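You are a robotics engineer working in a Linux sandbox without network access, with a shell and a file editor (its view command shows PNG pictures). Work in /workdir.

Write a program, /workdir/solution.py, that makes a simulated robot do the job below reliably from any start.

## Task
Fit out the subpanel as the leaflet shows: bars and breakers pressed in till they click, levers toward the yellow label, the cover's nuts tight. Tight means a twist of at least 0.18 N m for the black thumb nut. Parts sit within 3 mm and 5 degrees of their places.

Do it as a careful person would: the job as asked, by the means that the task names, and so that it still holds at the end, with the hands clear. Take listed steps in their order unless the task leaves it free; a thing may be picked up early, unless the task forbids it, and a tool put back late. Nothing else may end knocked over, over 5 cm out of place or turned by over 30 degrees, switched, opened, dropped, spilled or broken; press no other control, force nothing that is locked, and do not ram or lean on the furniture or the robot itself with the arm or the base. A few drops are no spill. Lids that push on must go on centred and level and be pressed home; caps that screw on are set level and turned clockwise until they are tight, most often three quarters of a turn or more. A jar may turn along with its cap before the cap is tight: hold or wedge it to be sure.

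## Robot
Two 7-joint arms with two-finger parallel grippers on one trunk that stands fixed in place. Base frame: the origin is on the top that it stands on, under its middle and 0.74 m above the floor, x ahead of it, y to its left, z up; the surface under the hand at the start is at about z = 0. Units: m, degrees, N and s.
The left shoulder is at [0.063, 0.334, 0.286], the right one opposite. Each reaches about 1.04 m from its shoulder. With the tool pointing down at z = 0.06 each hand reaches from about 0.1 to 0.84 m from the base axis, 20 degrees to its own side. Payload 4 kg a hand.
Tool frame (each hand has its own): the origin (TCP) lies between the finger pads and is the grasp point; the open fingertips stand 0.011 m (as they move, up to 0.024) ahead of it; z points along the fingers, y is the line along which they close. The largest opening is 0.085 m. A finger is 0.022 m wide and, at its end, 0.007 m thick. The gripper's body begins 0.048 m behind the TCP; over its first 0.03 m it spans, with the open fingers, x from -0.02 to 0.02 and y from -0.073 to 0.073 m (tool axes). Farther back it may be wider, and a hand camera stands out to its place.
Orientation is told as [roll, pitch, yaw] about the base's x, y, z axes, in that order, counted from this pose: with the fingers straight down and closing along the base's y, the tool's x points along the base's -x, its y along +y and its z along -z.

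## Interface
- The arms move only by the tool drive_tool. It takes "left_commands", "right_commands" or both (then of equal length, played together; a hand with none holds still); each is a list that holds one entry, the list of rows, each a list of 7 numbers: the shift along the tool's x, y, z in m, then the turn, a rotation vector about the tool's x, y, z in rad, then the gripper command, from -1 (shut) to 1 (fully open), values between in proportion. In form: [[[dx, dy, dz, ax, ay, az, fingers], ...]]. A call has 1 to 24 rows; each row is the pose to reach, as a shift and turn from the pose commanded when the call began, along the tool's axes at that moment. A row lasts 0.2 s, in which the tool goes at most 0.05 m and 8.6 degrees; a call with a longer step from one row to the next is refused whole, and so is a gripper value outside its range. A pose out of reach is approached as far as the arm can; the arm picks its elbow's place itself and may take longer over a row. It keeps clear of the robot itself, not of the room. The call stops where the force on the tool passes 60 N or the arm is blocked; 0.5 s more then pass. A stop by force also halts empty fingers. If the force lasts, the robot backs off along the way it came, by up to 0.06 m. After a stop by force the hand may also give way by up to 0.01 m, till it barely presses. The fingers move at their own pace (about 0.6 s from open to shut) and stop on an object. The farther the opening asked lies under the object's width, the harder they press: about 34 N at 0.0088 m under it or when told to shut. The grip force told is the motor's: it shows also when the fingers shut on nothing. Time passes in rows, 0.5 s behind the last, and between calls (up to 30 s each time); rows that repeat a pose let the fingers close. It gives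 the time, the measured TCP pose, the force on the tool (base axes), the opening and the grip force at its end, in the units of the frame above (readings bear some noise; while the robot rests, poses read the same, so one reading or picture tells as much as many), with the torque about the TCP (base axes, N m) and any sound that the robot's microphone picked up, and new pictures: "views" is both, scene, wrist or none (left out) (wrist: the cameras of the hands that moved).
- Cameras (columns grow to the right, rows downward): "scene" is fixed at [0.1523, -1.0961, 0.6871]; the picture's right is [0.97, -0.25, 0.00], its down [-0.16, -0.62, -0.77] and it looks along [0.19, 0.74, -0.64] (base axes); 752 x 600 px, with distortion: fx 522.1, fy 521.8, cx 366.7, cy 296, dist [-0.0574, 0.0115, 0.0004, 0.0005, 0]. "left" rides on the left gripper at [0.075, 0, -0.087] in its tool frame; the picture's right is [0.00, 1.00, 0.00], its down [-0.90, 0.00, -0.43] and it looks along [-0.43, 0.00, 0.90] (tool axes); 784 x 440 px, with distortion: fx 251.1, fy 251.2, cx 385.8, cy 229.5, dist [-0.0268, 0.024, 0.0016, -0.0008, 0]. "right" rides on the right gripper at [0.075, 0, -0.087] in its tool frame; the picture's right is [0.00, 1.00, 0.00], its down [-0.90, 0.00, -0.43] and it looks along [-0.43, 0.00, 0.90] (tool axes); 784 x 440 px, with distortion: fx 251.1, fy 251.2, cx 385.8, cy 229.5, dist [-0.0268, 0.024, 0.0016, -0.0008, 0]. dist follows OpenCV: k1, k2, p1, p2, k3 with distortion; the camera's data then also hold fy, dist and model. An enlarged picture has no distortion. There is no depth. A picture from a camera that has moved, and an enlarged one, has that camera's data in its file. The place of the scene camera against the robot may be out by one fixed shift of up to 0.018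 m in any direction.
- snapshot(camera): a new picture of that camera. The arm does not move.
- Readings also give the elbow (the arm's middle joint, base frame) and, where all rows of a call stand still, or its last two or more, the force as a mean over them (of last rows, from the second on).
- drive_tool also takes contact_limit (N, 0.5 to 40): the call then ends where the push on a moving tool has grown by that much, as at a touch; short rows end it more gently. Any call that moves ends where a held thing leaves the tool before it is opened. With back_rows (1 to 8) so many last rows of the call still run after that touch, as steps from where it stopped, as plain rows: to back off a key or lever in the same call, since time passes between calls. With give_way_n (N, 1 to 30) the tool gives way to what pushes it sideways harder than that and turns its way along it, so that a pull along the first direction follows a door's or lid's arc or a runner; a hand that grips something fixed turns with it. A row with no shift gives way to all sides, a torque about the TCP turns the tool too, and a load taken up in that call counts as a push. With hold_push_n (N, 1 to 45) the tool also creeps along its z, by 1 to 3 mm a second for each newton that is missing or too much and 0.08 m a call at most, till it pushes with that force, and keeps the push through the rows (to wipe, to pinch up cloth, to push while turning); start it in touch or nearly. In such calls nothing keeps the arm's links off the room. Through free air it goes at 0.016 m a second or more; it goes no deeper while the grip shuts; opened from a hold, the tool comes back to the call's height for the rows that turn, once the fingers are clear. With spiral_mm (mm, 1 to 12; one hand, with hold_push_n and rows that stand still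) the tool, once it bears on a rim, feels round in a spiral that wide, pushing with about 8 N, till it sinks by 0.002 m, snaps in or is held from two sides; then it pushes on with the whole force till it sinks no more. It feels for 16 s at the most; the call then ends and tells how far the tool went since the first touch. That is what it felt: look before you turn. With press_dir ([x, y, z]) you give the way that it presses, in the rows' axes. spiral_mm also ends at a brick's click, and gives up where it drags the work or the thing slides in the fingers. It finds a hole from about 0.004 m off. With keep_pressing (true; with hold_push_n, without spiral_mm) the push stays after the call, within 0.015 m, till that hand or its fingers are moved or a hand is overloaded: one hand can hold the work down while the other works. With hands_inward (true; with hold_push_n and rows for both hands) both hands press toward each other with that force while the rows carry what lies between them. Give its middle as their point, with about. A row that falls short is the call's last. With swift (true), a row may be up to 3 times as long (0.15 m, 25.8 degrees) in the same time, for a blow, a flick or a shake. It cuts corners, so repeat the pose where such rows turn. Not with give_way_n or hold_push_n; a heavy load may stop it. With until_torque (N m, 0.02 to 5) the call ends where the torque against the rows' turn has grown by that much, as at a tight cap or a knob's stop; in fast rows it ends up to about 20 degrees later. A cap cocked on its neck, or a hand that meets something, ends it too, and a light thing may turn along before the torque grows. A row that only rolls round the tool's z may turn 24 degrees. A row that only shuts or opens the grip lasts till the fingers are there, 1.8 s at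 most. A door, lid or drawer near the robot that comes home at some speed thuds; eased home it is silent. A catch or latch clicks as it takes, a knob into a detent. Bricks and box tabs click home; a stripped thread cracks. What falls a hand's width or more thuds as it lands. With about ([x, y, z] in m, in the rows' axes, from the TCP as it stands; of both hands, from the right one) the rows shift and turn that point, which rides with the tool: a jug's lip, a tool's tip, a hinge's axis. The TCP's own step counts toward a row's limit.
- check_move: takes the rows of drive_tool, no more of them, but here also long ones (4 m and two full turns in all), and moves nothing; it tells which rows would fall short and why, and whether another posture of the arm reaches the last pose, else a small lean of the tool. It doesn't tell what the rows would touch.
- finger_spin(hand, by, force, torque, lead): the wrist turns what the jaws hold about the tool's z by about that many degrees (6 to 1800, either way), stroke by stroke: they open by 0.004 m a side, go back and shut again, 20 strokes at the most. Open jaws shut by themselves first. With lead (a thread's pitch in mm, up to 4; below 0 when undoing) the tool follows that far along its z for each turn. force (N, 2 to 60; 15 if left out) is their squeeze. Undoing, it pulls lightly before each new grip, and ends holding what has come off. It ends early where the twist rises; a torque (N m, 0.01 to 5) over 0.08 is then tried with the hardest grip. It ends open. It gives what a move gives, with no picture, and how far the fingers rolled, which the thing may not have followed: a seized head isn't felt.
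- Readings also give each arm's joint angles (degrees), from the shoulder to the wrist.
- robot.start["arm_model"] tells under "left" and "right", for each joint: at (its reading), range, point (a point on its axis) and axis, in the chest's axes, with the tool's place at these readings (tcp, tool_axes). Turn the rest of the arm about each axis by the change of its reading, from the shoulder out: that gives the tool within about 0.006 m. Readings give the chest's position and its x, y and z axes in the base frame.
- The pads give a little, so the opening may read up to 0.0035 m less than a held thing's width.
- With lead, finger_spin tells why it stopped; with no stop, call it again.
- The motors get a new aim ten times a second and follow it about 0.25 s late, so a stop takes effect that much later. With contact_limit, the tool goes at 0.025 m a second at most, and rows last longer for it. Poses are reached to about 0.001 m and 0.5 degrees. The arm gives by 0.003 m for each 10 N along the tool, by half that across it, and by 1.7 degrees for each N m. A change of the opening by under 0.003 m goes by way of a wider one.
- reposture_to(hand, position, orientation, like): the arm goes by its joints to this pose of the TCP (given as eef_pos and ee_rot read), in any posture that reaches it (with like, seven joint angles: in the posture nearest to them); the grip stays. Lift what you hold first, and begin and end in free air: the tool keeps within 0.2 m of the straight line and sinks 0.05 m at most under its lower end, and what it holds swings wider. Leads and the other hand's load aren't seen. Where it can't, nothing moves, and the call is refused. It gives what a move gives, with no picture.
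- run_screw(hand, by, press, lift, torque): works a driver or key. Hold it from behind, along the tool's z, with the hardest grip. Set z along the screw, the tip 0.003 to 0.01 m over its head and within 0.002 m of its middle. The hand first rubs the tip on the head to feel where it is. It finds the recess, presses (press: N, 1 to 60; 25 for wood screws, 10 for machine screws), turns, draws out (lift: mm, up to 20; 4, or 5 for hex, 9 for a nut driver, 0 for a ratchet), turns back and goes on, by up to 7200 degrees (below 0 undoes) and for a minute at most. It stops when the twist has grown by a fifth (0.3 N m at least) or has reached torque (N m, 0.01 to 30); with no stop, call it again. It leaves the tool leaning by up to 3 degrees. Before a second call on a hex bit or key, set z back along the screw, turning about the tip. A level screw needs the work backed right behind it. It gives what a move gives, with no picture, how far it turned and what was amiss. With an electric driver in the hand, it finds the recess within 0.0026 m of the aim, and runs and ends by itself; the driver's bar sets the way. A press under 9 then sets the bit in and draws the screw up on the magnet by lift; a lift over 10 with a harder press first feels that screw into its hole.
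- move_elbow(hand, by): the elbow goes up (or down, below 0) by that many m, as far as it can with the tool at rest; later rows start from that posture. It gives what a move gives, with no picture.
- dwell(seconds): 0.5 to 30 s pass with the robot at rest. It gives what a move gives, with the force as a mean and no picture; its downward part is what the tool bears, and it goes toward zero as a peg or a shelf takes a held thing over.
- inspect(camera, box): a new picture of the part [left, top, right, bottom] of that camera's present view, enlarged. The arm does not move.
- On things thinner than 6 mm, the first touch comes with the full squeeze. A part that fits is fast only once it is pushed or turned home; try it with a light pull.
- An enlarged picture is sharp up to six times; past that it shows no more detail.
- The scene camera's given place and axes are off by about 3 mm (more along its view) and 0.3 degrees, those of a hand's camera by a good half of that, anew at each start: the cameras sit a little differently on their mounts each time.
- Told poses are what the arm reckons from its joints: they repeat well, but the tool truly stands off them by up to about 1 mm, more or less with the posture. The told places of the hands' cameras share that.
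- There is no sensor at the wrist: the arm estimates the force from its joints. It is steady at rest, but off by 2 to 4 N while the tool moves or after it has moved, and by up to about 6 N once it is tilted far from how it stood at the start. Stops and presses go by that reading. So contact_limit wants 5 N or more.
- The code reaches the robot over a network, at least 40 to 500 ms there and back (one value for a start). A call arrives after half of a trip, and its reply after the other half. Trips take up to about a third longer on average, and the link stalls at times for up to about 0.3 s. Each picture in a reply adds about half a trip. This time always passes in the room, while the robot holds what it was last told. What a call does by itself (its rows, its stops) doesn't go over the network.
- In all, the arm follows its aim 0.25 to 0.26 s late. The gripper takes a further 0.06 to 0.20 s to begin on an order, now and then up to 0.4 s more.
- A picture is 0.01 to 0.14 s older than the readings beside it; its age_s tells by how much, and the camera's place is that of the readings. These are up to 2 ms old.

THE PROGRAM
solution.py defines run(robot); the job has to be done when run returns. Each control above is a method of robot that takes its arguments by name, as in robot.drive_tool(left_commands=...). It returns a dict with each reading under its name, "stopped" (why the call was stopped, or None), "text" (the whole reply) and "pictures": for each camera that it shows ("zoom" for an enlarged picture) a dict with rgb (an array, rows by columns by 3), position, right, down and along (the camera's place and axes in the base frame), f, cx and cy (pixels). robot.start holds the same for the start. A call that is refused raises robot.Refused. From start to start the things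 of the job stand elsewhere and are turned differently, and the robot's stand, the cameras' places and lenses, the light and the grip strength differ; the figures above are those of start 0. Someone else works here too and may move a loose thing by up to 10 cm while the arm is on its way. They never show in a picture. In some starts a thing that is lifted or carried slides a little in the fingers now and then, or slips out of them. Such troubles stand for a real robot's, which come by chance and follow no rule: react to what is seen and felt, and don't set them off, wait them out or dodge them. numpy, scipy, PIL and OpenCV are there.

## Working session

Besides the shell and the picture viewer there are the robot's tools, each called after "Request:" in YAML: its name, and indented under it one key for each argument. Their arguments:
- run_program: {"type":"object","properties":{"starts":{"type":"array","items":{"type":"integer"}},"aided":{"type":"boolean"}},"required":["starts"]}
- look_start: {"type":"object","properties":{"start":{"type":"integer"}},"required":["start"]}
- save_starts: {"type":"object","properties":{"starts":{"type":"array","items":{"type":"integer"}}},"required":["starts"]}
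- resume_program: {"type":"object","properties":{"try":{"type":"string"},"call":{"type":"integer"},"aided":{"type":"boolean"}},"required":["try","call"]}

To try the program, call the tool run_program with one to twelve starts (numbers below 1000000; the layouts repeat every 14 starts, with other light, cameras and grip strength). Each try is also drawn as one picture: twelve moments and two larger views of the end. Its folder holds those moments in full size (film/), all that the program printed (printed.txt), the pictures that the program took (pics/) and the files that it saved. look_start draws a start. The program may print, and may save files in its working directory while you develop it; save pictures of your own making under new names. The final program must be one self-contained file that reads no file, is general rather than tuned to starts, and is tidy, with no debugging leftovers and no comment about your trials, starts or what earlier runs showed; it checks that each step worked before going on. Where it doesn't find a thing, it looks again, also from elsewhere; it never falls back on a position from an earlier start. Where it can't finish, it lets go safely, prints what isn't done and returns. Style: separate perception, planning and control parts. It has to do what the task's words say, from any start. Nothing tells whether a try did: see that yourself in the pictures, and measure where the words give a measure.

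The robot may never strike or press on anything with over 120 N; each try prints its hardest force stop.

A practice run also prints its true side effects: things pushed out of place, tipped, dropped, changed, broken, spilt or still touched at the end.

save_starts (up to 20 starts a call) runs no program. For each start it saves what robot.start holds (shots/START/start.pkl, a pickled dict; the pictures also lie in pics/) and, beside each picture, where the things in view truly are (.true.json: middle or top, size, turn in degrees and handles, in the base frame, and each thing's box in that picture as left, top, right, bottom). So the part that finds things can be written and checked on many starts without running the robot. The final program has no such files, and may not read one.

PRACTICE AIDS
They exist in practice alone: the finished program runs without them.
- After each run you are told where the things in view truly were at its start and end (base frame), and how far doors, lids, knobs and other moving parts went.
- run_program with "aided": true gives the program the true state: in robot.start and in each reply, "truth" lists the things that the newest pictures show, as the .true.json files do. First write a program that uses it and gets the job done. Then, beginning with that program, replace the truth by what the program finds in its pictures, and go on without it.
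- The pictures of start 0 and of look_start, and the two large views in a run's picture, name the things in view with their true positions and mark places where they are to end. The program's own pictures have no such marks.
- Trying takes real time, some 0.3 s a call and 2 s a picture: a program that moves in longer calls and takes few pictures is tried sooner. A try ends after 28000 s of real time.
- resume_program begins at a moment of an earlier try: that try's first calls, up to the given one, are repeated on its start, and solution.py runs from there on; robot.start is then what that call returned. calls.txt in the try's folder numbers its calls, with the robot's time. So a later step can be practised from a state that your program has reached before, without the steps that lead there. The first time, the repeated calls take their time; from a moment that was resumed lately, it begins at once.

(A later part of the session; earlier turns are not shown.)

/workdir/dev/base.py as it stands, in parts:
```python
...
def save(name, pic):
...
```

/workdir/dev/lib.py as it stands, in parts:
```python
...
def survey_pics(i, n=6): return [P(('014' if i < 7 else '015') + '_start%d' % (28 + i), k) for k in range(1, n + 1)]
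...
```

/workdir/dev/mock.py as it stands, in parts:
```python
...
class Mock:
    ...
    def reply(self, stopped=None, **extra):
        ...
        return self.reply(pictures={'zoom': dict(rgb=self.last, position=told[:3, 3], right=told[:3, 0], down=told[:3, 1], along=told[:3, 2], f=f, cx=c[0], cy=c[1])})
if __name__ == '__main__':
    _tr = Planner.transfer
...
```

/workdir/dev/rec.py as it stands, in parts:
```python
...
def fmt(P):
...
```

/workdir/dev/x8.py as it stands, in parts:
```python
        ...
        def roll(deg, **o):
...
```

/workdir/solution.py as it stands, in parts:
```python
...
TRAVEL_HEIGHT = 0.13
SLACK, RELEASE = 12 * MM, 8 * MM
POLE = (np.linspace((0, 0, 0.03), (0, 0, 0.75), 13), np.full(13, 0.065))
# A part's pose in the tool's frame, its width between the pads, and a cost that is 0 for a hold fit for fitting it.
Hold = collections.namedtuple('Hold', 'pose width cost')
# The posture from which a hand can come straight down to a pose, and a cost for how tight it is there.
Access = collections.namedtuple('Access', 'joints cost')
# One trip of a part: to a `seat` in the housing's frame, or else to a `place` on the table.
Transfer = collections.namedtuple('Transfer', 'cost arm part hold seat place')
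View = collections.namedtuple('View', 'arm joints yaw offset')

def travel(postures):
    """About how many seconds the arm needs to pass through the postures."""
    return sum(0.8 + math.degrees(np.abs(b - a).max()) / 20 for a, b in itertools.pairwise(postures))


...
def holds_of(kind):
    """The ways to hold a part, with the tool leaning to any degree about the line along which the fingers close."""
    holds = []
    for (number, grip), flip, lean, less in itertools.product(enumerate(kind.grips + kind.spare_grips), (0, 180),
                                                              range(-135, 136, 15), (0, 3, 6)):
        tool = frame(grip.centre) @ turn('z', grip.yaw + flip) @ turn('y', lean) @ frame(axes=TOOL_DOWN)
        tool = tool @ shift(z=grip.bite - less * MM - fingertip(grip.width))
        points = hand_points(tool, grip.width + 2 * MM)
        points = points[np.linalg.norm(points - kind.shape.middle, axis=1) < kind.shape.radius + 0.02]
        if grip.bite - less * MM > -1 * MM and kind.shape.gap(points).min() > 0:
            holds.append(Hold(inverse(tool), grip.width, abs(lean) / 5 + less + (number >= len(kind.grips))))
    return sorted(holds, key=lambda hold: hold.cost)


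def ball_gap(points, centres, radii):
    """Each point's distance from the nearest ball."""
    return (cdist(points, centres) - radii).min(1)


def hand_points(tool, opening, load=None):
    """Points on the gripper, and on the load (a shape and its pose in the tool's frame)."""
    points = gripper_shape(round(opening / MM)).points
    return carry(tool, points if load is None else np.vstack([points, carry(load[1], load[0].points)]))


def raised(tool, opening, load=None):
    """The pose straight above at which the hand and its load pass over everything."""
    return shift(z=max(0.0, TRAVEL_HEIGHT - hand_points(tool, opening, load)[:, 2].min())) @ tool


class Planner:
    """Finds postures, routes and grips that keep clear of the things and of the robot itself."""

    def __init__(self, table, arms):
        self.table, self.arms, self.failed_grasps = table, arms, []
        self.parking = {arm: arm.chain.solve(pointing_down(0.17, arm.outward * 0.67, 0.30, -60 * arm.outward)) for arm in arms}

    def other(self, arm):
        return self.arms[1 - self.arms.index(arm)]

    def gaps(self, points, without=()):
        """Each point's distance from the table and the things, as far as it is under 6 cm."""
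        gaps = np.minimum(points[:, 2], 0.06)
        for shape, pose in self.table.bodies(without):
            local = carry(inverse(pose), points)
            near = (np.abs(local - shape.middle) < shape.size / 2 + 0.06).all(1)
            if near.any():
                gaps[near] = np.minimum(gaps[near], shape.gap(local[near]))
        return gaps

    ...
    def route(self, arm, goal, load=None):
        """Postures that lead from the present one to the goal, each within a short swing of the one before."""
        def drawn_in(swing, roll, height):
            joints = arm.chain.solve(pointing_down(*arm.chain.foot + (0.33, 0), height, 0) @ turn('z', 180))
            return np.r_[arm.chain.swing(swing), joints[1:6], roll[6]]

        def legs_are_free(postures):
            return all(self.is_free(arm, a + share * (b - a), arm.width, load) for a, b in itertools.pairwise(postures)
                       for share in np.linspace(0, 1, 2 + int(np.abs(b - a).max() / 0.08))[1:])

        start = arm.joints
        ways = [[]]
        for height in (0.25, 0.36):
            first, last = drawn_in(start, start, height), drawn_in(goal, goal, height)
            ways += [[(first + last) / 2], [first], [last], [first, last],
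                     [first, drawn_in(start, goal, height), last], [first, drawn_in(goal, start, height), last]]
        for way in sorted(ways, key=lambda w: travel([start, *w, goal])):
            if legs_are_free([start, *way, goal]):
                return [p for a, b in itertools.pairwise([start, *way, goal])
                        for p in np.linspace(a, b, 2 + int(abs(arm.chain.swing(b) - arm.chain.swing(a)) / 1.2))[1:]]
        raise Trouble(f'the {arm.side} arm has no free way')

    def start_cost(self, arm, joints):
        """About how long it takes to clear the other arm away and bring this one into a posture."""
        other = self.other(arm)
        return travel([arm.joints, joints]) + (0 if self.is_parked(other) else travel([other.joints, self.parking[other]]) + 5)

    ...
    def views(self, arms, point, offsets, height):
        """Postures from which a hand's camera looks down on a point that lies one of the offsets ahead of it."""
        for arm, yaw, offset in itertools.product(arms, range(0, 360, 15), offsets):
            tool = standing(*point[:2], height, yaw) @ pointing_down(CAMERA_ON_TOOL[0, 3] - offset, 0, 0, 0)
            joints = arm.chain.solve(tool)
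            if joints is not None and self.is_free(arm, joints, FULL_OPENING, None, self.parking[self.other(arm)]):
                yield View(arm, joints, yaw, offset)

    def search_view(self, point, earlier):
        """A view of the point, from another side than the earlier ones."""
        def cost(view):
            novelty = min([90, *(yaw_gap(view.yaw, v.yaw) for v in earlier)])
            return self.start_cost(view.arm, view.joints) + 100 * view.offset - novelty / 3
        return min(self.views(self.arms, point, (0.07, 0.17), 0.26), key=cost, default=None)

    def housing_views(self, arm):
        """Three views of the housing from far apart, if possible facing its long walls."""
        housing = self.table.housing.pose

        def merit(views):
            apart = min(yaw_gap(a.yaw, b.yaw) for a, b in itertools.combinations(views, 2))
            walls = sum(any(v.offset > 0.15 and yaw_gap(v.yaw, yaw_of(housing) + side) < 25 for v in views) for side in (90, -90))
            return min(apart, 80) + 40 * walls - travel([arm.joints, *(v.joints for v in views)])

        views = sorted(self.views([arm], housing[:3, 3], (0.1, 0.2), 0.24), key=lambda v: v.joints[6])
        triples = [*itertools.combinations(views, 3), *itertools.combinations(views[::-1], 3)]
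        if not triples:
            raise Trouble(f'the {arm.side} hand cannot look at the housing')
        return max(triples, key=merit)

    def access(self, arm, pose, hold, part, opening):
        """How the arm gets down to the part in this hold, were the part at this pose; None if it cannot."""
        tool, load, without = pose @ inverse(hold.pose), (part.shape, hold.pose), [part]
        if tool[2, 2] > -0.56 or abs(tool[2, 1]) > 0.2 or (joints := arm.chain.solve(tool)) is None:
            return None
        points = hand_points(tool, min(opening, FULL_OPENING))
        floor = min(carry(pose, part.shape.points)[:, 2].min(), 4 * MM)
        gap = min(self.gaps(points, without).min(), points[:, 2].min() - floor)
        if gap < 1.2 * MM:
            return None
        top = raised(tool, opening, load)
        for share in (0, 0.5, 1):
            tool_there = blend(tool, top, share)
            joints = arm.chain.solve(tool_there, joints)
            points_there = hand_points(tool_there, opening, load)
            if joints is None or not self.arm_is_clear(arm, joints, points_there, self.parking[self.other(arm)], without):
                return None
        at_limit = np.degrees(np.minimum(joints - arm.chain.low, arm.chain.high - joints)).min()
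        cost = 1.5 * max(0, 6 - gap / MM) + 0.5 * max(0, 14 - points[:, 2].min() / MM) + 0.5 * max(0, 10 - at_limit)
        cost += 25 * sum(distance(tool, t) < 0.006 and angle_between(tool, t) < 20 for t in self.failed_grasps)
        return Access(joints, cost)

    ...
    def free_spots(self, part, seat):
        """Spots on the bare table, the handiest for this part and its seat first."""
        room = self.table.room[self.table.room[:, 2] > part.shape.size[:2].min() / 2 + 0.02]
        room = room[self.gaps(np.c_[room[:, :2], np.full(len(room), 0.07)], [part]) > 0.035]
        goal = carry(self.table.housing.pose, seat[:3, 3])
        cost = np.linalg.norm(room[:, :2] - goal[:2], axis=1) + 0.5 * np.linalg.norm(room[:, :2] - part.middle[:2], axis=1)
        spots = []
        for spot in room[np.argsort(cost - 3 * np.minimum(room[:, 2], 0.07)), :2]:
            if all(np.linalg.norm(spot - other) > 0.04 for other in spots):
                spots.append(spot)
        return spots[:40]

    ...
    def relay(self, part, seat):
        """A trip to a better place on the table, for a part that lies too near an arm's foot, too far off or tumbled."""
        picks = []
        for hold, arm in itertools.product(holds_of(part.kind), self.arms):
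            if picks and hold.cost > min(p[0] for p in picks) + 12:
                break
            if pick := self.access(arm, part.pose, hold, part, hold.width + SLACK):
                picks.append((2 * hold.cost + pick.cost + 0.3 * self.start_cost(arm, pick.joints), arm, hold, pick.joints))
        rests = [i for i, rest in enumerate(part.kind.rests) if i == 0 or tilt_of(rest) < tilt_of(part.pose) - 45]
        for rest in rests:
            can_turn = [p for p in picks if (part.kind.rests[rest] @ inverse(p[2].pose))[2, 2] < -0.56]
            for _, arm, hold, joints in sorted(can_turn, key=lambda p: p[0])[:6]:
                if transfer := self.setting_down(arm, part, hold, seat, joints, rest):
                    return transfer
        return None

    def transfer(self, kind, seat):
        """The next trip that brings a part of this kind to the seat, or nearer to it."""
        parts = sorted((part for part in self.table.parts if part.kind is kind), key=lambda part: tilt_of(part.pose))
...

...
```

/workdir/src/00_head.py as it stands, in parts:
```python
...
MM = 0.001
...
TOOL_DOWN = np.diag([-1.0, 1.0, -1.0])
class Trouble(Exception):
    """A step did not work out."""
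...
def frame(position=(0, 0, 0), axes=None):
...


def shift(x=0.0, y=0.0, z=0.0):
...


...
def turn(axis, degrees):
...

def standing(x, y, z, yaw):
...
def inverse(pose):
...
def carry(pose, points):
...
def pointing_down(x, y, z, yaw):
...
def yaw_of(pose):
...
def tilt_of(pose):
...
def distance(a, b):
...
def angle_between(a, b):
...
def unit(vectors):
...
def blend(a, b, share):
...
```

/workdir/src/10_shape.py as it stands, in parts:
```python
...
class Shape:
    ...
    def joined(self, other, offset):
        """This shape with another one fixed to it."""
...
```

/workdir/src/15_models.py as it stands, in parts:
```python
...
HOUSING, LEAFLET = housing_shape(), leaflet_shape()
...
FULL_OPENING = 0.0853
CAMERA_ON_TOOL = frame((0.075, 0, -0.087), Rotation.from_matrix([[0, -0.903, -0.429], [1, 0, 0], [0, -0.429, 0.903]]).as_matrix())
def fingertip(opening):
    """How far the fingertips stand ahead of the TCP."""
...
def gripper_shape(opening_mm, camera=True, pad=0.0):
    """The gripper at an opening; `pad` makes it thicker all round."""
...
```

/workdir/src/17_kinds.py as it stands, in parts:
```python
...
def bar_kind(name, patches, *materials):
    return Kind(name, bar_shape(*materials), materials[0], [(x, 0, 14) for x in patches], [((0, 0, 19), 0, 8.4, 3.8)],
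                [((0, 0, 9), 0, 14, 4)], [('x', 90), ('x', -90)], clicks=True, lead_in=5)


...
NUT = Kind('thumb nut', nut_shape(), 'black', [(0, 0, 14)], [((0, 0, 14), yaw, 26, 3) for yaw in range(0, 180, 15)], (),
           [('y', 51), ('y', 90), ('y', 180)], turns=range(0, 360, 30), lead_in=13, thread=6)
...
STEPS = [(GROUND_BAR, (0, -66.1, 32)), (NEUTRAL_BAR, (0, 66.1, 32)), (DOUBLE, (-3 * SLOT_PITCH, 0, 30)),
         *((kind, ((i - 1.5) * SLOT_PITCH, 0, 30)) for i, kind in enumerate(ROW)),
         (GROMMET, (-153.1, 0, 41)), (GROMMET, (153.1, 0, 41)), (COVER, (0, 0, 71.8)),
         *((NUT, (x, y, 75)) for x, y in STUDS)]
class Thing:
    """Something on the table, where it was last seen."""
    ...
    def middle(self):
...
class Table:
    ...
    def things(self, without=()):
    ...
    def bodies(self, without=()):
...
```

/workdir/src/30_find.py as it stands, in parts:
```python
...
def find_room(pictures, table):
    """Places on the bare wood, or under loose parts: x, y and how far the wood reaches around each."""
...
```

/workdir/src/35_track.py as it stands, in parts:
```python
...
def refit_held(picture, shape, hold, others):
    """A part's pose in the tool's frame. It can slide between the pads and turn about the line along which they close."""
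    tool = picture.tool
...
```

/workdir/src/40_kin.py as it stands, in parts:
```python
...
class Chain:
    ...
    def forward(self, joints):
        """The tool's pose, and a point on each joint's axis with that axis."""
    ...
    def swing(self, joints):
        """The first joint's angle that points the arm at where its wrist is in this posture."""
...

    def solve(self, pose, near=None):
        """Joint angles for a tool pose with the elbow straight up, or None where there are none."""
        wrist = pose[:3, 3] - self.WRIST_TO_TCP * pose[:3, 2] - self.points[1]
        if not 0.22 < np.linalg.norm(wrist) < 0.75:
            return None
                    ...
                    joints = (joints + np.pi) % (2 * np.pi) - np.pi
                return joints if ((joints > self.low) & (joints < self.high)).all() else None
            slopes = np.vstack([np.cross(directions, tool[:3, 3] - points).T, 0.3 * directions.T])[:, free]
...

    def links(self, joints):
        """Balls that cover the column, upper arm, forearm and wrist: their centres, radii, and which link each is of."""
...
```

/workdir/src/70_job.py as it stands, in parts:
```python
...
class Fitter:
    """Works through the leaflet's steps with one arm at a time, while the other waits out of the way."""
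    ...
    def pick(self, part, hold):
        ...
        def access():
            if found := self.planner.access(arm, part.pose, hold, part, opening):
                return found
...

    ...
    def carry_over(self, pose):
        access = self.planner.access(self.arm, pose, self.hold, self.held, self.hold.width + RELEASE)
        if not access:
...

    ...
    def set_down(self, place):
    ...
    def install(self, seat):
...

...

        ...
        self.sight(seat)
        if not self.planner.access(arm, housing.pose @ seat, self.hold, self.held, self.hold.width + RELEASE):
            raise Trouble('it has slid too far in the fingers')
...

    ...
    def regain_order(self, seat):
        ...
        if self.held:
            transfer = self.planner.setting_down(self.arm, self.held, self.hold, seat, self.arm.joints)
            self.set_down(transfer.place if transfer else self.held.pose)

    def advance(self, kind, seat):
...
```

```bash
cd /workdir && cat > src/45_plan.py <<'E'


# ======================================================================================================================
# Planning: room, routes and grips
# ======================================================================================================================

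TRAVEL_HEIGHT = 0.13
SLACK, RELEASE = 12 * MM, 8 * MM
# The mast between the arms, as balls: its foot, its bracket and its pole.
MAST = (np.vstack([(0, 0, 0.02), np.linspace((-0.06, 0, 0.08), (0.045, 0, 0.08), 6), np.linspace((0, 0, 0.1), (-0.12, 0, 0.8), 30)]),
        np.repeat([0.052, 0.03, 0.024], [1, 6, 30]))

# A part's pose in the tool's frame, its width between the pads, and a cost that is 0 for a hold fit for fitting it.
Hold = collections.namedtuple('Hold', 'pose width cost')
# The posture from which a hand can come straight down to a pose, and a cost for how tight it is there.
Access = collections.namedtuple('Access', 'joints cost')
# One trip of a part: to a `seat` in the housing's frame, or else to a `place` on the table.
Transfer = collections.namedtuple('Transfer', 'cost arm part hold seat place')
Pick = collections.namedtuple('Pick', 'cost arm hold joints')
View = collections.namedtuple('View', 'arm joints yaw offset')


def cheapest(options):
    return min(options, key=lambda option: option.cost, default=None)


def travel(postures):
    """About how many seconds the arm needs to pass through the postures."""
    return sum(0.8 + math.degrees(np.abs(b - a).max()) / 20 for a, b in itertools.pairwise(postures))


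def yaw_gap(a, b):
    return abs((a - b + 180) % 360 - 180)


@functools.cache
def holds_of(kind):
    """The ways to hold a part, with the tool leaning to any degree about the line along which the fingers close."""
    holds = []
    for (number, grip), lean, less in itertools.product(enumerate(kind.grips + kind.spare_grips),
                                                        np.arange(-135, 136, 7.5), (0, 2.5, 5, 7.5, 10)):
        corner = 9 * min(abs(math.sin(math.radians(lean))), abs(math.cos(math.radians(lean))))
        if grip.bite / MM - less + corner < 0:
            continue
        tool = frame(grip.centre) @ turn('z', grip.yaw) @ turn('y', lean) @ frame(axes=TOOL_DOWN)
        tool = tool @ shift(z=grip.bite - less * MM - fingertip(grip.width))
        for flipped in (tool, tool @ turn('z', 180)):
            points = hand_points(flipped, grip.width + 2 * MM)
            if kind.shape.gap(points[np.linalg.norm(points - kind.shape.middle, axis=1) < kind.shape.radius + 0.02]).min() > 0:
                holds.append(Hold(inverse(flipped), grip.width, abs(lean) / 5 + less + (number >= len(kind.grips))))
    return sorted(holds, key=lambda hold: hold.cost)


def from_above(pose, hold):
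    """Whether the hand comes from above, with its fingers side by side, to hold a part that is so posed."""
    up = hold.pose[:3, :3] @ pose[2, :3]
    return up[2] < -0.56 and abs(up[1]) < 0.2


def ball_gap(points, centres, radii):
    """Each point's distance from the nearest ball."""
    return (cdist(points, centres) - radii).min(1)


def hand_points(tool, opening, load=None):
    """Points on the gripper, and on the load (a shape and its pose in the tool's frame)."""
    points = gripper_shape(round(opening / MM)).points
    return carry(tool, points if load is None else np.vstack([points, carry(load[1], load[0].points)]))


def raised(tool, opening, load=None):
    """The pose straight above at which the hand and its load pass over everything."""
    return shift(z=max(0.0, TRAVEL_HEIGHT - hand_points(tool, opening, load)[:, 2].min())) @ tool


class Planner:
    """Finds postures, routes and grips that keep clear of the things and of the robot itself.

    A margin is the room that is left beyond what is wanted; it is below zero where things come too close.
    """

    def __init__(self, table, arms):
        self.table, self.arms, self.failed_grasps = table, arms, []
        self.parking = {arm: arm.chain.solve(pointing_down(0.17, arm.outward * 0.67, 0.30, -60 * arm.outward)) for arm in arms}

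    def other(self, arm):
        return self.arms[1 - self.arms.index(arm)]

    def gaps(self, points, without=()):
        """Each point's distance from the table and the things, as far as it is under 6 cm."""
        gaps = np.minimum(points[:, 2], 0.06)
        for shape, pose in self.table.bodies(without):
            local = carry(inverse(pose), points)
            near = (np.abs(local - shape.middle) < shape.size / 2 + 0.06).all(1)
            if near.any():
                gaps[near] = np.minimum(gaps[near], shape.gap(local[near]))
        return gaps

    def arm_margin(self, arm, joints, points, other_joints, without=()):
        """The margin of the links and the given points of the hand to the robot, and of the links to the things."""
        centres, radii, link = arm.chain.links(joints)
        other = self.other(arm).chain
        hand = carry(other.forward(other_joints)[0], [(0, 0, -0.02), (0, 0, -0.09), (0.06, 0, -0.12)])
        balls = [np.concatenate(v) for v in zip(other.links(other_joints), (hand, np.full(3, 0.075)), MAST)]
        moving = link > 0
        return min(ball_gap(points[::3], *balls).min() - 0.015,
                   ball_gap(points[::3], centres[link < 2], radii[link < 2]).min() - 0.012,
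                   (ball_gap(centres[moving], *balls) - radii[moving]).min() - 0.015,
                   (self.gaps(centres[moving], without) - radii[moving]).min() + 0.01)

    def travel_margin(self, arm, joints, opening, load=None, other_joints=None):
        """The margin of a posture that the arm passes through on its travels."""
        points = hand_points(arm.chain.forward(joints)[0], opening, load)
        return min(points[:, 2].min() - (TRAVEL_HEIGHT - 0.015), self.gaps(points[::3]).min() - 0.015,
                   self.arm_margin(arm, joints, points, self.other(arm).joints if other_joints is None else other_joints))

    def route(self, arm, goal, load=None):
        """Postures that lead from the present one to the goal, each within a short swing of the one before."""
        def drawn_in(swing, roll, height):
            joints = arm.chain.solve(pointing_down(*arm.chain.foot + (0.33, 0), height, 0) @ turn('z', 180))
            return np.r_[arm.chain.swing(swing), joints[1:6], roll[6]]

        def margin(joints):
            return self.travel_margin(arm, joints, arm.width, load)

        def keeps(postures, least):
            return all(margin(a + share * (b - a)) > least for a, b in itertools.pairwise(postures)
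                       for share in np.linspace(0, 1, 2 + int(np.abs(b - a).max() / 0.08))[1:])

        start, ways = arm.joints, [[]]
        for height in (0.25, 0.36):
            first, last = drawn_in(start, start, height), drawn_in(goal, goal, height)
            ways += [[(first + last) / 2], [first], [last], [first, last],
                     [first, drawn_in(start, goal, height), last], [first, drawn_in(goal, start, height), last]]
        backed = [self.backed_off(arm, joints) for joints in (start, goal)]
        ways += [[*before, *way, *after] for way in ways for before, after in (([backed[0]], []), ([], [backed[1]]), ([backed[0]], [backed[1]]))]
        ways.sort(key=lambda way: travel([start, *way, goal]))
        at_ends = min(0, margin(start), margin(goal))
        for least, way in itertools.product((at_ends - 2 * MM, at_ends - 8 * MM), ways):
            if keeps([start, *way, goal], least):
                return [p for a, b in itertools.pairwise([start, *way, goal])
                        for p in np.linspace(a, b, 2 + int(abs(arm.chain.swing(b) - arm.chain.swing(a)) / 1.2))[1:]]
        raise Trouble(f'the {arm.side} arm has no free way')

    @staticmethod
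    def backed_off(arm, joints):
        """A posture near this one with the hand higher and farther from the robot."""
        tool = arm.chain.forward(joints)[0]
        inward = unit(np.r_[arm.chain.foot - tool[:2, 3], 0]) * (np.linalg.norm(arm.chain.foot - tool[:2, 3]) > 0.5)
        posture = arm.chain.solve(frame((0.08, 0, 0.04) + 0.08 * inward) @ tool, joints)
        return joints if posture is None else posture

    def start_cost(self, arm, joints):
        """About how long it takes to clear the other arm away and bring this one into a posture."""
        other = self.other(arm)
        return travel([arm.joints, joints]) + (0 if self.is_parked(other) else travel([other.joints, self.parking[other]]) + 5)

    def is_parked(self, arm):
        return distance(arm.pose, arm.chain.forward(self.parking[arm])[0]) < 0.02

    def views(self, arms, point, offsets, height):
        """Postures from which a hand's camera looks down on a point that lies one of the offsets ahead of it."""
        for arm, yaw, offset in itertools.product(arms, range(0, 360, 15), offsets):
            tool = standing(*point[:2], height, yaw) @ pointing_down(CAMERA_ON_TOOL[0, 3] - offset, 0, 0, 0)
            joints = arm.chain.solve(tool)
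            if joints is not None and self.travel_margin(arm, joints, FULL_OPENING, None, self.parking[self.other(arm)]) > 0.01:
                yield View(arm, joints, yaw, offset)

    def search_view(self, point, earlier):
        """A view of the point, from another side than the earlier ones."""
        def cost(view):
            novelty = min([90, *(yaw_gap(view.yaw, v.yaw) for v in earlier)])
            return self.start_cost(view.arm, view.joints) + 100 * view.offset - novelty / 3
        return min(self.views(self.arms, point, (0.07, 0.17), 0.26), key=cost, default=None)

    def housing_views(self, arm):
        """Three views of the housing from far apart, if possible facing its long walls."""
        housing = self.table.housing.pose

        def merit(views):
            apart = min(yaw_gap(a.yaw, b.yaw) for a, b in itertools.combinations(views, 2))
            walls = sum(any(v.offset > 0.15 and yaw_gap(v.yaw, yaw_of(housing) + side) < 25 for v in views) for side in (90, -90))
            return min(apart, 80) + 40 * walls - travel([arm.joints, *(v.joints for v in views)])

        views = sorted(self.views([arm], housing[:3, 3], (0.1, 0.2), 0.24), key=lambda v: v.joints[6])
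        triples = [*itertools.combinations(views, 3), *itertools.combinations(views[::-1], 3)]
        if not triples:
            raise Trouble(f'the {arm.side} hand cannot look at the housing')
        return max(triples, key=merit)

    def access(self, arm, pose, hold, part, opening, leeway=0.0):
        """How the arm gets down to the part in this hold, were the part at this pose; None if it cannot.

        With a leeway, a plan that was made before is kept although the margins have shrunk a little.
        """
        tool, load, without = pose @ inverse(hold.pose), (part.shape, hold.pose), [part]
        points = hand_points(tool, min(opening, FULL_OPENING))
        over_floor = points[:, 2].min() - min(carry(pose, part.shape.points)[:, 2].min(), 4 * MM)
        if over_floor < 1.5 * MM - leeway / 8 or (joints := arm.chain.solve(tool, leeway=leeway)) is None:
            return None
        gap = min(self.gaps(points, without).min() if points[:, 2].min() > 0 else 0, over_floor)
        if gap < 1.2 * MM - leeway / 8 - 2 * MM * (points[:, 2].min() <= 0):
            return None
        top, margin, at_limit = raised(tool, opening, load), np.inf, np.inf
        for share in (0, 0.5, 1):
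            tool_there = blend(tool, top, share)
            if (joints := arm.chain.solve(tool_there, joints, leeway)) is None:
                return None
            points_there = hand_points(tool_there, opening, load)
            margin = min(margin, self.arm_margin(arm, joints, points_there, self.parking[self.other(arm)], without))
            at_limit = min(at_limit, np.degrees(np.minimum(joints - arm.chain.low, arm.chain.high - joints)).min())
            if margin < -leeway:
                return None
        cost = 1.5 * max(0, 6 - gap / MM) + 0.5 * max(0, 14 - points[:, 2].min() / MM)
        cost += 0.5 * max(0, 10 - at_limit) + max(0, 12 - margin / MM)
        cost += 25 * sum(distance(tool, t) < 0.006 and angle_between(tool, t) < 20 for t in self.failed_grasps)
        return Access(joints, cost)

    def fitting(self, part, pose, seat, puts):
        """The best trip straight into the seat for a part at this pose, or None. `puts` remembers the ways into the seat."""
        transfers = []
        for arm, hold in itertools.product(self.arms, [hold for hold in holds_of(part.kind) if hold.cost == 0 and tilt_of(pose) < 15]):
            seats = []
            for turned in (seat @ turn('z', degrees) for degrees in part.kind.turns):
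                key = arm, (np.round(turned @ inverse(hold.pose), 3) + 0.0).tobytes()
                if key not in puts:
                    puts[key] = self.access(arm, self.table.housing.pose @ turned, hold, part, hold.width + RELEASE)
                if puts[key]:
                    seats.append((turned, puts[key]))
            if seats and (pick := self.access(arm, pose, hold, part, hold.width + SLACK)):
                for turned, put in seats:
                    cost = self.start_cost(arm, pick.joints) + travel([pick.joints, put.joints]) + pick.cost + put.cost
                    cost += 2 * abs(put.joints[6]) * (part.kind is NUT) + 15 * (not arm.calibrated)
                    transfers.append(Transfer(cost, arm, part, hold, turned, None))
        return cheapest(transfers)

    def free_spots(self, part, seat):
        """Spots on the bare table, the handiest for this part and its seat first."""
        room = self.table.room[self.table.room[:, 2] > part.shape.size[:2].min() / 2 + 0.02]
        room = room[self.gaps(np.c_[room[:, :2], np.full(len(room), 0.07)], [part]) > 0.035]
        from_feet = cdist(room[:, :2], [arm.chain.foot for arm in self.arms]).min(1)
        goal = carry(self.table.housing.pose, seat[:3, 3])
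        cost = np.linalg.norm(room[:, :2] - goal[:2], axis=1) + 0.5 * np.linalg.norm(room[:, :2] - part.middle[:2], axis=1)
        cost += 5 * np.maximum(0, 0.25 - from_feet) - 4 * np.minimum(room[:, 2], 0.07)
        spots = []
        for spot in room[np.argsort(cost), :2]:
            if all(np.linalg.norm(spot - other) > 0.05 for other in spots):
                spots.append(spot)
        return spots[:25]

    def fits_on_table(self, part, pose):
        points = carry(pose, part.shape.points[::5])
        room = self.table.room[cdist(points[:, :2], self.table.room[:, :2]).argmin(1), 2]
        gaps = [shape.gap(carry(inverse(at), points)).min() for shape, at in self.table.bodies([part])]
        return room.min() > 0.014 and min(gaps) > 0.025

    def places(self, part, seat, rest):
        """Poses on the table in which the part can be laid, a list for each spot."""
        for spot in self.free_spots(part, seat):
            poses = [standing(*spot, 0, yaw) @ rest for yaw in range(0, 360, 30)]
            yield [pose for pose in poses if self.fits_on_table(part, pose)]

    def setting_down(self, part, picks, places, onward):
        """The best trip with one of the picks to one of the places. `onward` tells the cost of going on from a place."""
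        transfers = []
        for poses in places:
            puts = [Transfer(pick.cost + travel([pick.joints, put.joints]) + put.cost, pick.arm, part, pick.hold, None, pose)
                    for pose, pick in itertools.product(poses, picks)
                    if (put := self.access(pick.arm, pose, pick.hold, part, pick.hold.width + RELEASE))]
            options = {id(put.place): put for put in sorted(puts, key=lambda put: -put.cost)}
            for put in sorted(options.values(), key=lambda put: put.cost)[:6]:
                if following := onward(put.place):
                    transfers.append(put._replace(cost=put.cost + following.cost))
            if len(transfers) > 5:
                break
        return cheapest(transfers)

    def picks(self, part, pose, rest, count):
        """The best few ways to take up a part at this pose so that it can be laid down in the given rest."""
        picks = []
        for hold in holds_of(part.kind):
            if len(picks) >= count and 2 * hold.cost > sorted(pick.cost for pick in picks)[count - 1]:
                break
            laid = hand_points(rest @ inverse(hold.pose), hold.width + RELEASE) if from_above(pose, hold) and from_above(rest, hold) else None
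            for arm in self.arms if laid is not None and laid[:, 2].min() > 1.5 * MM else ():
                if access := self.access(arm, pose, hold, part, hold.width + SLACK):
                    cost = 2 * hold.cost + access.cost + 0.5 * self.start_cost(arm, access.joints)
                    picks.append(Pick(cost, arm, hold, access.joints))
        picks.sort(key=lambda pick: pick.cost)
        return picks[:count] + [pick for pick in picks[count:] if pick.arm is not picks[0].arm][:1]

    def relay(self, part, seat):
        """A trip to a better place on the table, for a part that lies too near an arm's foot, too far off or tumbled."""
        puts, rests = {}, part.kind.rests
        lying = max(rests, key=lambda rest: rest[2, :3] @ part.pose[2, :3] + 2 * rest[2, 2] * part.pose[2, 2] - rest[2, 2] ** 2)

        def onward(place):
            if tilt_of(place) < 15:
                return self.fitting(part, place, seat, puts)
            return cheapest(pick for rest in rests if tilt_of(rest) < tilt_of(place) - 30 for pick in self.picks(part, place, rest, 1))

        for rest in [rest for rest in rests if tilt_of(rest) < tilt_of(lying) - 30] + [lying]:
            picks = self.picks(part, part.pose, rest, 3)
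            if picks and (transfer := self.setting_down(part, picks, self.places(part, seat, rest), onward)):
                return transfer
        return None

    def transfer(self, kind, seat):
        """The next trip that brings a part of this kind to the seat, or nearer to it."""
        parts, puts = sorted((part for part in self.table.parts if part.kind is kind), key=lambda part: tilt_of(part.pose)), {}
        direct = cheapest(filter(None, (self.fitting(part, part.pose, seat, puts) for part in parts)))
        return direct or next(filter(None, (self.relay(part, seat) for part in parts)), None)

    def laying_aside(self, arm, part, hold, seat):
        """Where an arm can lay down the part that it holds, or None."""
        pick = Pick(0, arm, hold, arm.joints)
        for rest in part.kind.rests:
            if from_above(rest, hold) and (transfer := self.setting_down(part, [pick], self.places(part, seat, rest), lambda _: pick)):
                return transfer.place
        return None
E
python3 - <<'E'
s=open('src/40_kin.py').read()
s=s.replace('''def solve(self, pose, near=None):
        """Joint angles for a tool pose with the elbow straight up, or None where there are none."""''','''def solve(self, pose, near=None, leeway=0.0):
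        """Joint angles for a tool pose with the elbow straight up, or None. A leeway (m) loosens the joints' limits."""''')
s=s.replace("if not 0.22 < np.linalg.norm(wrist) < 0.75:","if not 0.22 - leeway < np.linalg.norm(wrist) < 0.75 + leeway:")
s=s.replace("return joints if ((joints > self.low) & (joints < self.high)).all() else None","return joints if (np.minimum(joints - self.low, self.high - joints) > -2 * leeway).all() else None")
open('src/40_kin.py','w').write(s)
s=open('src/17_kinds.py').read()
s=s.replace("""[((0, 0, 19), 0, 8.4, 3.8)],
                [((0, 0, 9), 0, 14, 4)],""","""[((0, 0, 19), 0, 8.4, 2.5)],
                [((x, 0, 9), 0, 14, 4) for x in (0, -30, 30)],""")
open('src/17_kinds.py','w').write(s)
s=open('src/70_job.py').read()
s=s.replace("""            transfer = self.planner.setting_down(self.arm, self.held, self.hold, seat, self.arm.joints)
            self.set_down(transfer.place if transfer else self.held.pose)
""","""            place = self.planner.laying_aside(self.arm, self.held, self.hold, seat)
            self.set_down(self.held.pose if place is None else place)
""")
s=s.replace("self.planner.access(arm, part.pose, hold, part, opening):","self.planner.access(arm, part.pose, hold, part, opening, LEEWAY):")
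s=s.replace("self.planner.access(self.arm, pose, self.hold, self.held, self.hold.width + RELEASE)","self.planner.access(self.arm, pose, self.hold, self.held, self.hold.width + RELEASE, LEEWAY)")
s=s.replace("self.planner.access(arm, housing.pose @ seat, self.hold, self.held, self.hold.width + RELEASE)","self.planner.access(arm, housing.pose @ seat, self.hold, self.held, self.hold.width + RELEASE, LEEWAY)")
open('src/70_job.py','w').write(s)
s=open('src/45_plan.py').read()
s=s.replace("SLACK, RELEASE = 12 * MM, 8 * MM","SLACK, RELEASE, LEEWAY = 12 * MM, 8 * MM, 6 * MM")
open('src/45_plan.py','w').write(s)
E
cat > dev/t_plan.py <<'E'
from mock import *
def setup(i):
    m = Mock(i); f = Fitter(m); t = f.table
    t.housing, t.leaflet, t.parts, t.span = Thing(HOUSING, m.housing.pose), m.leaflet, list(m.parts), m.span
    fn = '/tmp/room%d.npy' % i
    try: t.room = np.load(fn)
    except Exception:
        t.room = find_room(survey_pics(i), t); np.save(fn, t.room)
    w = f.arms[int(m.housing.pose[1, 3] < -0.1)]; o = f.planner.other(w); w.calibrated = True
    m.q[o.side] = f.planner.parking[o]; m.tool[o.side] = o.chain.forward(m.q[o.side])[0]; f.link.readings.update(m.reply())
    return m, f
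if __name__ == '__main__':
    t0 = time.time(); print([len(holds_of(k)) for k in dict.fromkeys(k for k, _ in STEPS)], time.time() - t0)
    for i in map(int, sys.argv[1:]):
        m, f = setup(i); pl = f.planner; arms = ''
        for kind, off in STEPS:
            seat = frame(np.array(off) * MM)
            for k in range(4):
                t0 = time.time(); t = pl.transfer(kind, seat)
                part = t.part if t else [p for p in f.table.parts if p.kind is kind][0]
                arms += '-' if not t else t.arm.side[0] if t.place is not None else t.arm.side[0].upper()
                if t and t.place is None: break
                print(i, kind.name, fmt(part.pose), 'foot %.0f' % (np.linalg.norm(np.abs(part.pose[:2, 3]) - (0.063, 0.334)) / MM), t and (t.arm.side, 'lean %.0f' % (180 - tilt_of(part.pose @ inverse(t.hold.pose))), t.hold.cost, fmt(t.place), round(t.cost)), '%.1fs' % (time.time() - t0))
                if not t: break
                part.pose = t.place
            f.table.parts.remove(part); f.table.housing.shape = f.table.housing.shape.joined(kind.shape, seat[:3, 3])
        print('==', i, arms, flush=True)
E
cd dev; export OMP_NUM_THREADS=1; (timeout 500 python3 -W ignore t_plan.py 0 1 2 3 4 5 6 > /tmp/a.txt 2>&1 &  timeout 500 python3 -W ignore t_plan.py 7 8 9 10 11 12 13 > /tmp/b.txt 2>&1; wait); cat /tmp/a.txt /tmp/b.txt | sed 's/ 0.00 0.00//g; s/\.00*\b//g'
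```

```text
[644, 644, 1004, 1028, 1028, 1028, 632, 192, 2736] 4.8656487464904785
0 red breaker [146 -14 0 | 68] foot 331 ('right', 'lean 0', np.float64(1), '[221 -96 0 | 0]', 21) 1.2s
== 0 RRRRRRrRRRRRRRR
== 1 LLLLLLLRLLLLLL
2 green breaker [152 417 0 | 169] foot 122 ('left', 'lean 30', np.float64(7), '[401 -1 0 | 180]', 32) 1.2s
2 grommet [160 658 0 | -124] foot 338 ('left', 'lean 8', np.float64(1.5), '[113 80 0 | 0]', 47) 0.9s
2 thumb nut [384.9 336.9 13.1 | 16 90 0] foot 322 None 1.3s
== 2 LLlLLLLLLLLlRLL-
3 red breaker [239 470 4 | 37] foot 222 ('left', 'lean 8', np.float64(1.5), '[167 103 0 | -90]', 32) 1.0s
3 blue breaker [96 521 0 | 68] foot 190 ('left', 'lean 8', np.float64(1.5), '[167 103 0 | -90]', 37) 0.9s
3 grommet [126 213 0 | 173] foot 136 ('right', 'lean 0', np.float64(1), '[167 103 0 | -150]', 29) 1.4s
3 thumb nut [153 413 0 | 159] foot 120 ('left', 'lean 23', np.float64(4.5), '[293 -23 0 | 150]', 38) 6.9s
== 3 LLLLLLlLlLLLrLLLlL
4 white bar [269 -397 0 | -170] foot 215 ('right', 'lean 8', np.float64(1.5), '[356 -396 0 | 180]', 29) 1.3s
4 yellow breaker [113 -47 0 | 32] foot 291 None 4.5s
4 grommet [88 218 0 | 24] foot 119 None 8.2s
4 thumb nut [487 -21 0 | -38] foot 527 None 10.8s
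== 4 RrRRRRRLL-R-RR-
5 blue breaker [101 513 0 | 177] foot 183 ('left', 'lean 15', np.float64(4), '[221 76 0 | 0]', 37) 1.2s
5 grommet [93 249 0 | 30] foot 90 ('left', 'lean 30', np.float64(6), '[212 130 0 | -30]', 45) 1.5s
5 grommet [105 418 0 | 146] foot 94 ('left', 'lean 30', np.float64(6), '[221 67 0 | 60]', 38) 1.7s
== 5 LLLLLLLlLLlLlLLLL
6 green bar [165 371 0 | 80] foot 109 ('left', 'lean 37', np.float64(10), '[257 170 0 | -90]', 43) 1.7s
== 6 lLLLLLLLLLLLLRR
[644, 644, 1004, 1028, 1028, 1028, 632, 192, 2736] 4.837968111038208
7 green breaker [142 519 0 | 76] foot 201 ('left', 'lean 15', np.float64(4), '[365 305 0 | -90]', 25) 1.6s
7 grommet [157 337 0 | 112] foot 94 ('left', 'lean 30', np.float64(6), '[311 296 0 | 120]', 37) 2.6s
7 thumb nut [137 441 0 | -26] foot 130 ('left', 'lean 22', np.float64(4.5), '[374 305 0 | -30]', 32) 6.2s
7 thumb nut [245.7 453.9 9.4 | 0 51 -134] foot 218 ('left', 'lean 9', np.float64(12), '[174.1 -68.9 5.4 | 0 51 -150]', 54) 2.9s
7 thumb nut [174.1 -68.9 5.4 | 0 51 -150] foot 287 ('left', 'lean 28', np.float64(4.5), '[167 -73 0 | -120]', 34) 5.2s
== 7 LLlLLLLLLLLlLLlLllL
8 red breaker [158 365 0 | 123] foot 100 ('left', 'lean 30', np.float64(7), '[365 305 0 | 90]', 41) 2.7s
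8 grommet [229 645 0 | 60] foot 353 ('left', 'lean 0', np.float64(0), '[158 -46 0 | 150]', 46) 2.3s
8 thumb nut [99 474 0 | -76] foot 145 ('left', 'lean 22', np.float64(4.5), '[401 305 0 | -60]', 34) 6.9s
== 8 LLLLLLlLLLlRLLLlL
9 green breaker [131 480 0 | 55] foot 161 ('left', 'lean 15', np.float64(4), '[212 80 0 | -90]', 30) 0.9s
9 grommet [235 437 4 | -26] foot 200 ('left', 'lean 8', np.float64(1.5), '[302 -46 0 | -60]', 23) 1.5s
9 thumb nut [139 328 0 | 54] foot 76 ('right', 'lean 23', np.float64(4.5), '[482 -55 0 | 30]', 44) 7.4s
== 9 LLlLLLLLRLLlLLLrL
== 10 RRRRRRRLRRRRRL
11 red breaker [175 411 0 | 128] foot 136 ('left', 'lean 23', np.float64(5.5), '[419 314 0 | 90]', 31) 1.7s
11 grommet [218 643 0 | -29] foot 346 ('left', 'lean 0', np.float64(0), '[95 80 0 | -60]', 51) 1.4s
11 grommet [295 342 0 | -32] foot 232 ('left', 'lean 8', np.float64(1.5), '[491 314 0 | 0]', 16) 1.9s
11 thumb nut [186 482 0 | -19] foot 192 ('left', 'lean 15', np.float64(3), '[131 -1 0 | -60]', 40) 4.5s
11 thumb nut [149 338 0 | 32] foot 86 ('left', 'lean 30', np.float64(6), '[428 305 0 | 90]', 37) 9.6s
== 11 LLLLLLlLLLlRlLLlLlL
12 green bar [144 452 0 | 144] foot 143 ('right', 'lean 37', np.float64(10), '[194 62 0 | -90]', 45) 1.4s
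12 grommet [206 316 0 | -96] foot 144 ('right', 'lean 0', np.float64(0), '[203 125 0 | -90]', 25) 1.6s
12 thumb nut [39 455 0 | -27] foot 123 ('left', 'lean 22', np.float64(4.5), '[374 -64 0 | -90]', 40) 5.1s
== 12 rLLLLLLLLLrLRLLlL
13 green bar [157 425 0 | -8] foot 131 ('left', 'lean 30', np.float64(8.5), '[401 70 0 | -90]', 38) 1.4s
13 blue breaker [139 254 0 | 8] foot 110 ('right', 'lean 15', np.float64(4), '[410 7 0 | -30]', 34) 1.9s
== 13 lLRLLLLLrLLLLLLL
```

```bash
cd /workdir; ls; ls src dev runs; wc -l src/*.py; cat dev/build.py
```

```text
dev
pics
runs
shots
solution.py
src
start0
dev:
base.py
build.py
crops.py
dims.py
dims2.py
dims3.py
dims4.py
dims5.py
lib.py
mock.py
mont.py
rec.py
t_find.py
t_plan.py
tf.sh
tri.py
x1.py
x2.py
x3.py
x4.py
x5.py
x6.py
x7.py
x8.py
x9.py
x_survey.py
xp.py

runs:
002_start3
003_start3
004_start3
005_start3
006_start14
006_start16
006_start21
007_start3
008_start3
009_start3
010_start3
011_start3
012_start3
013_start3
014_start28
014_start29
014_start30
014_start31
014_start32
014_start33
014_start34
015_start35
015_start36
015_start37
015_start38
015_start39
015_start40
015_start41
016_start3
017_start3
018_start3
019_start3

src:
00_head.py
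10_shape.py
15_models.py
17_kinds.py
20_fit.py
30_find.py
35_track.py
40_kin.py
45_plan.py
60_arm.py
70_job.py
  100 src/00_head.py
  112 src/10_shape.py
  108 src/15_models.py
   90 src/17_kinds.py
  225 src/20_fit.py
  245 src/30_find.py
   47 src/35_track.py
   72 src/40_kin.py
  320 src/45_plan.py
  128 src/60_arm.py
  395 src/70_job.py
 1842 total
import sys, glob
def source(extra=()):
    return ''.join(open(f).read() for f in sorted(glob.glob('/workdir/src/*.py')) + ['/workdir/dev/%s.py' % e for e in extra])
if __name__ == '__main__':
    open('/workdir/solution.py', 'w').write(source(sys.argv[1:]))
    compile(source(sys.argv[1:]), 'solution.py', 'exec')
```

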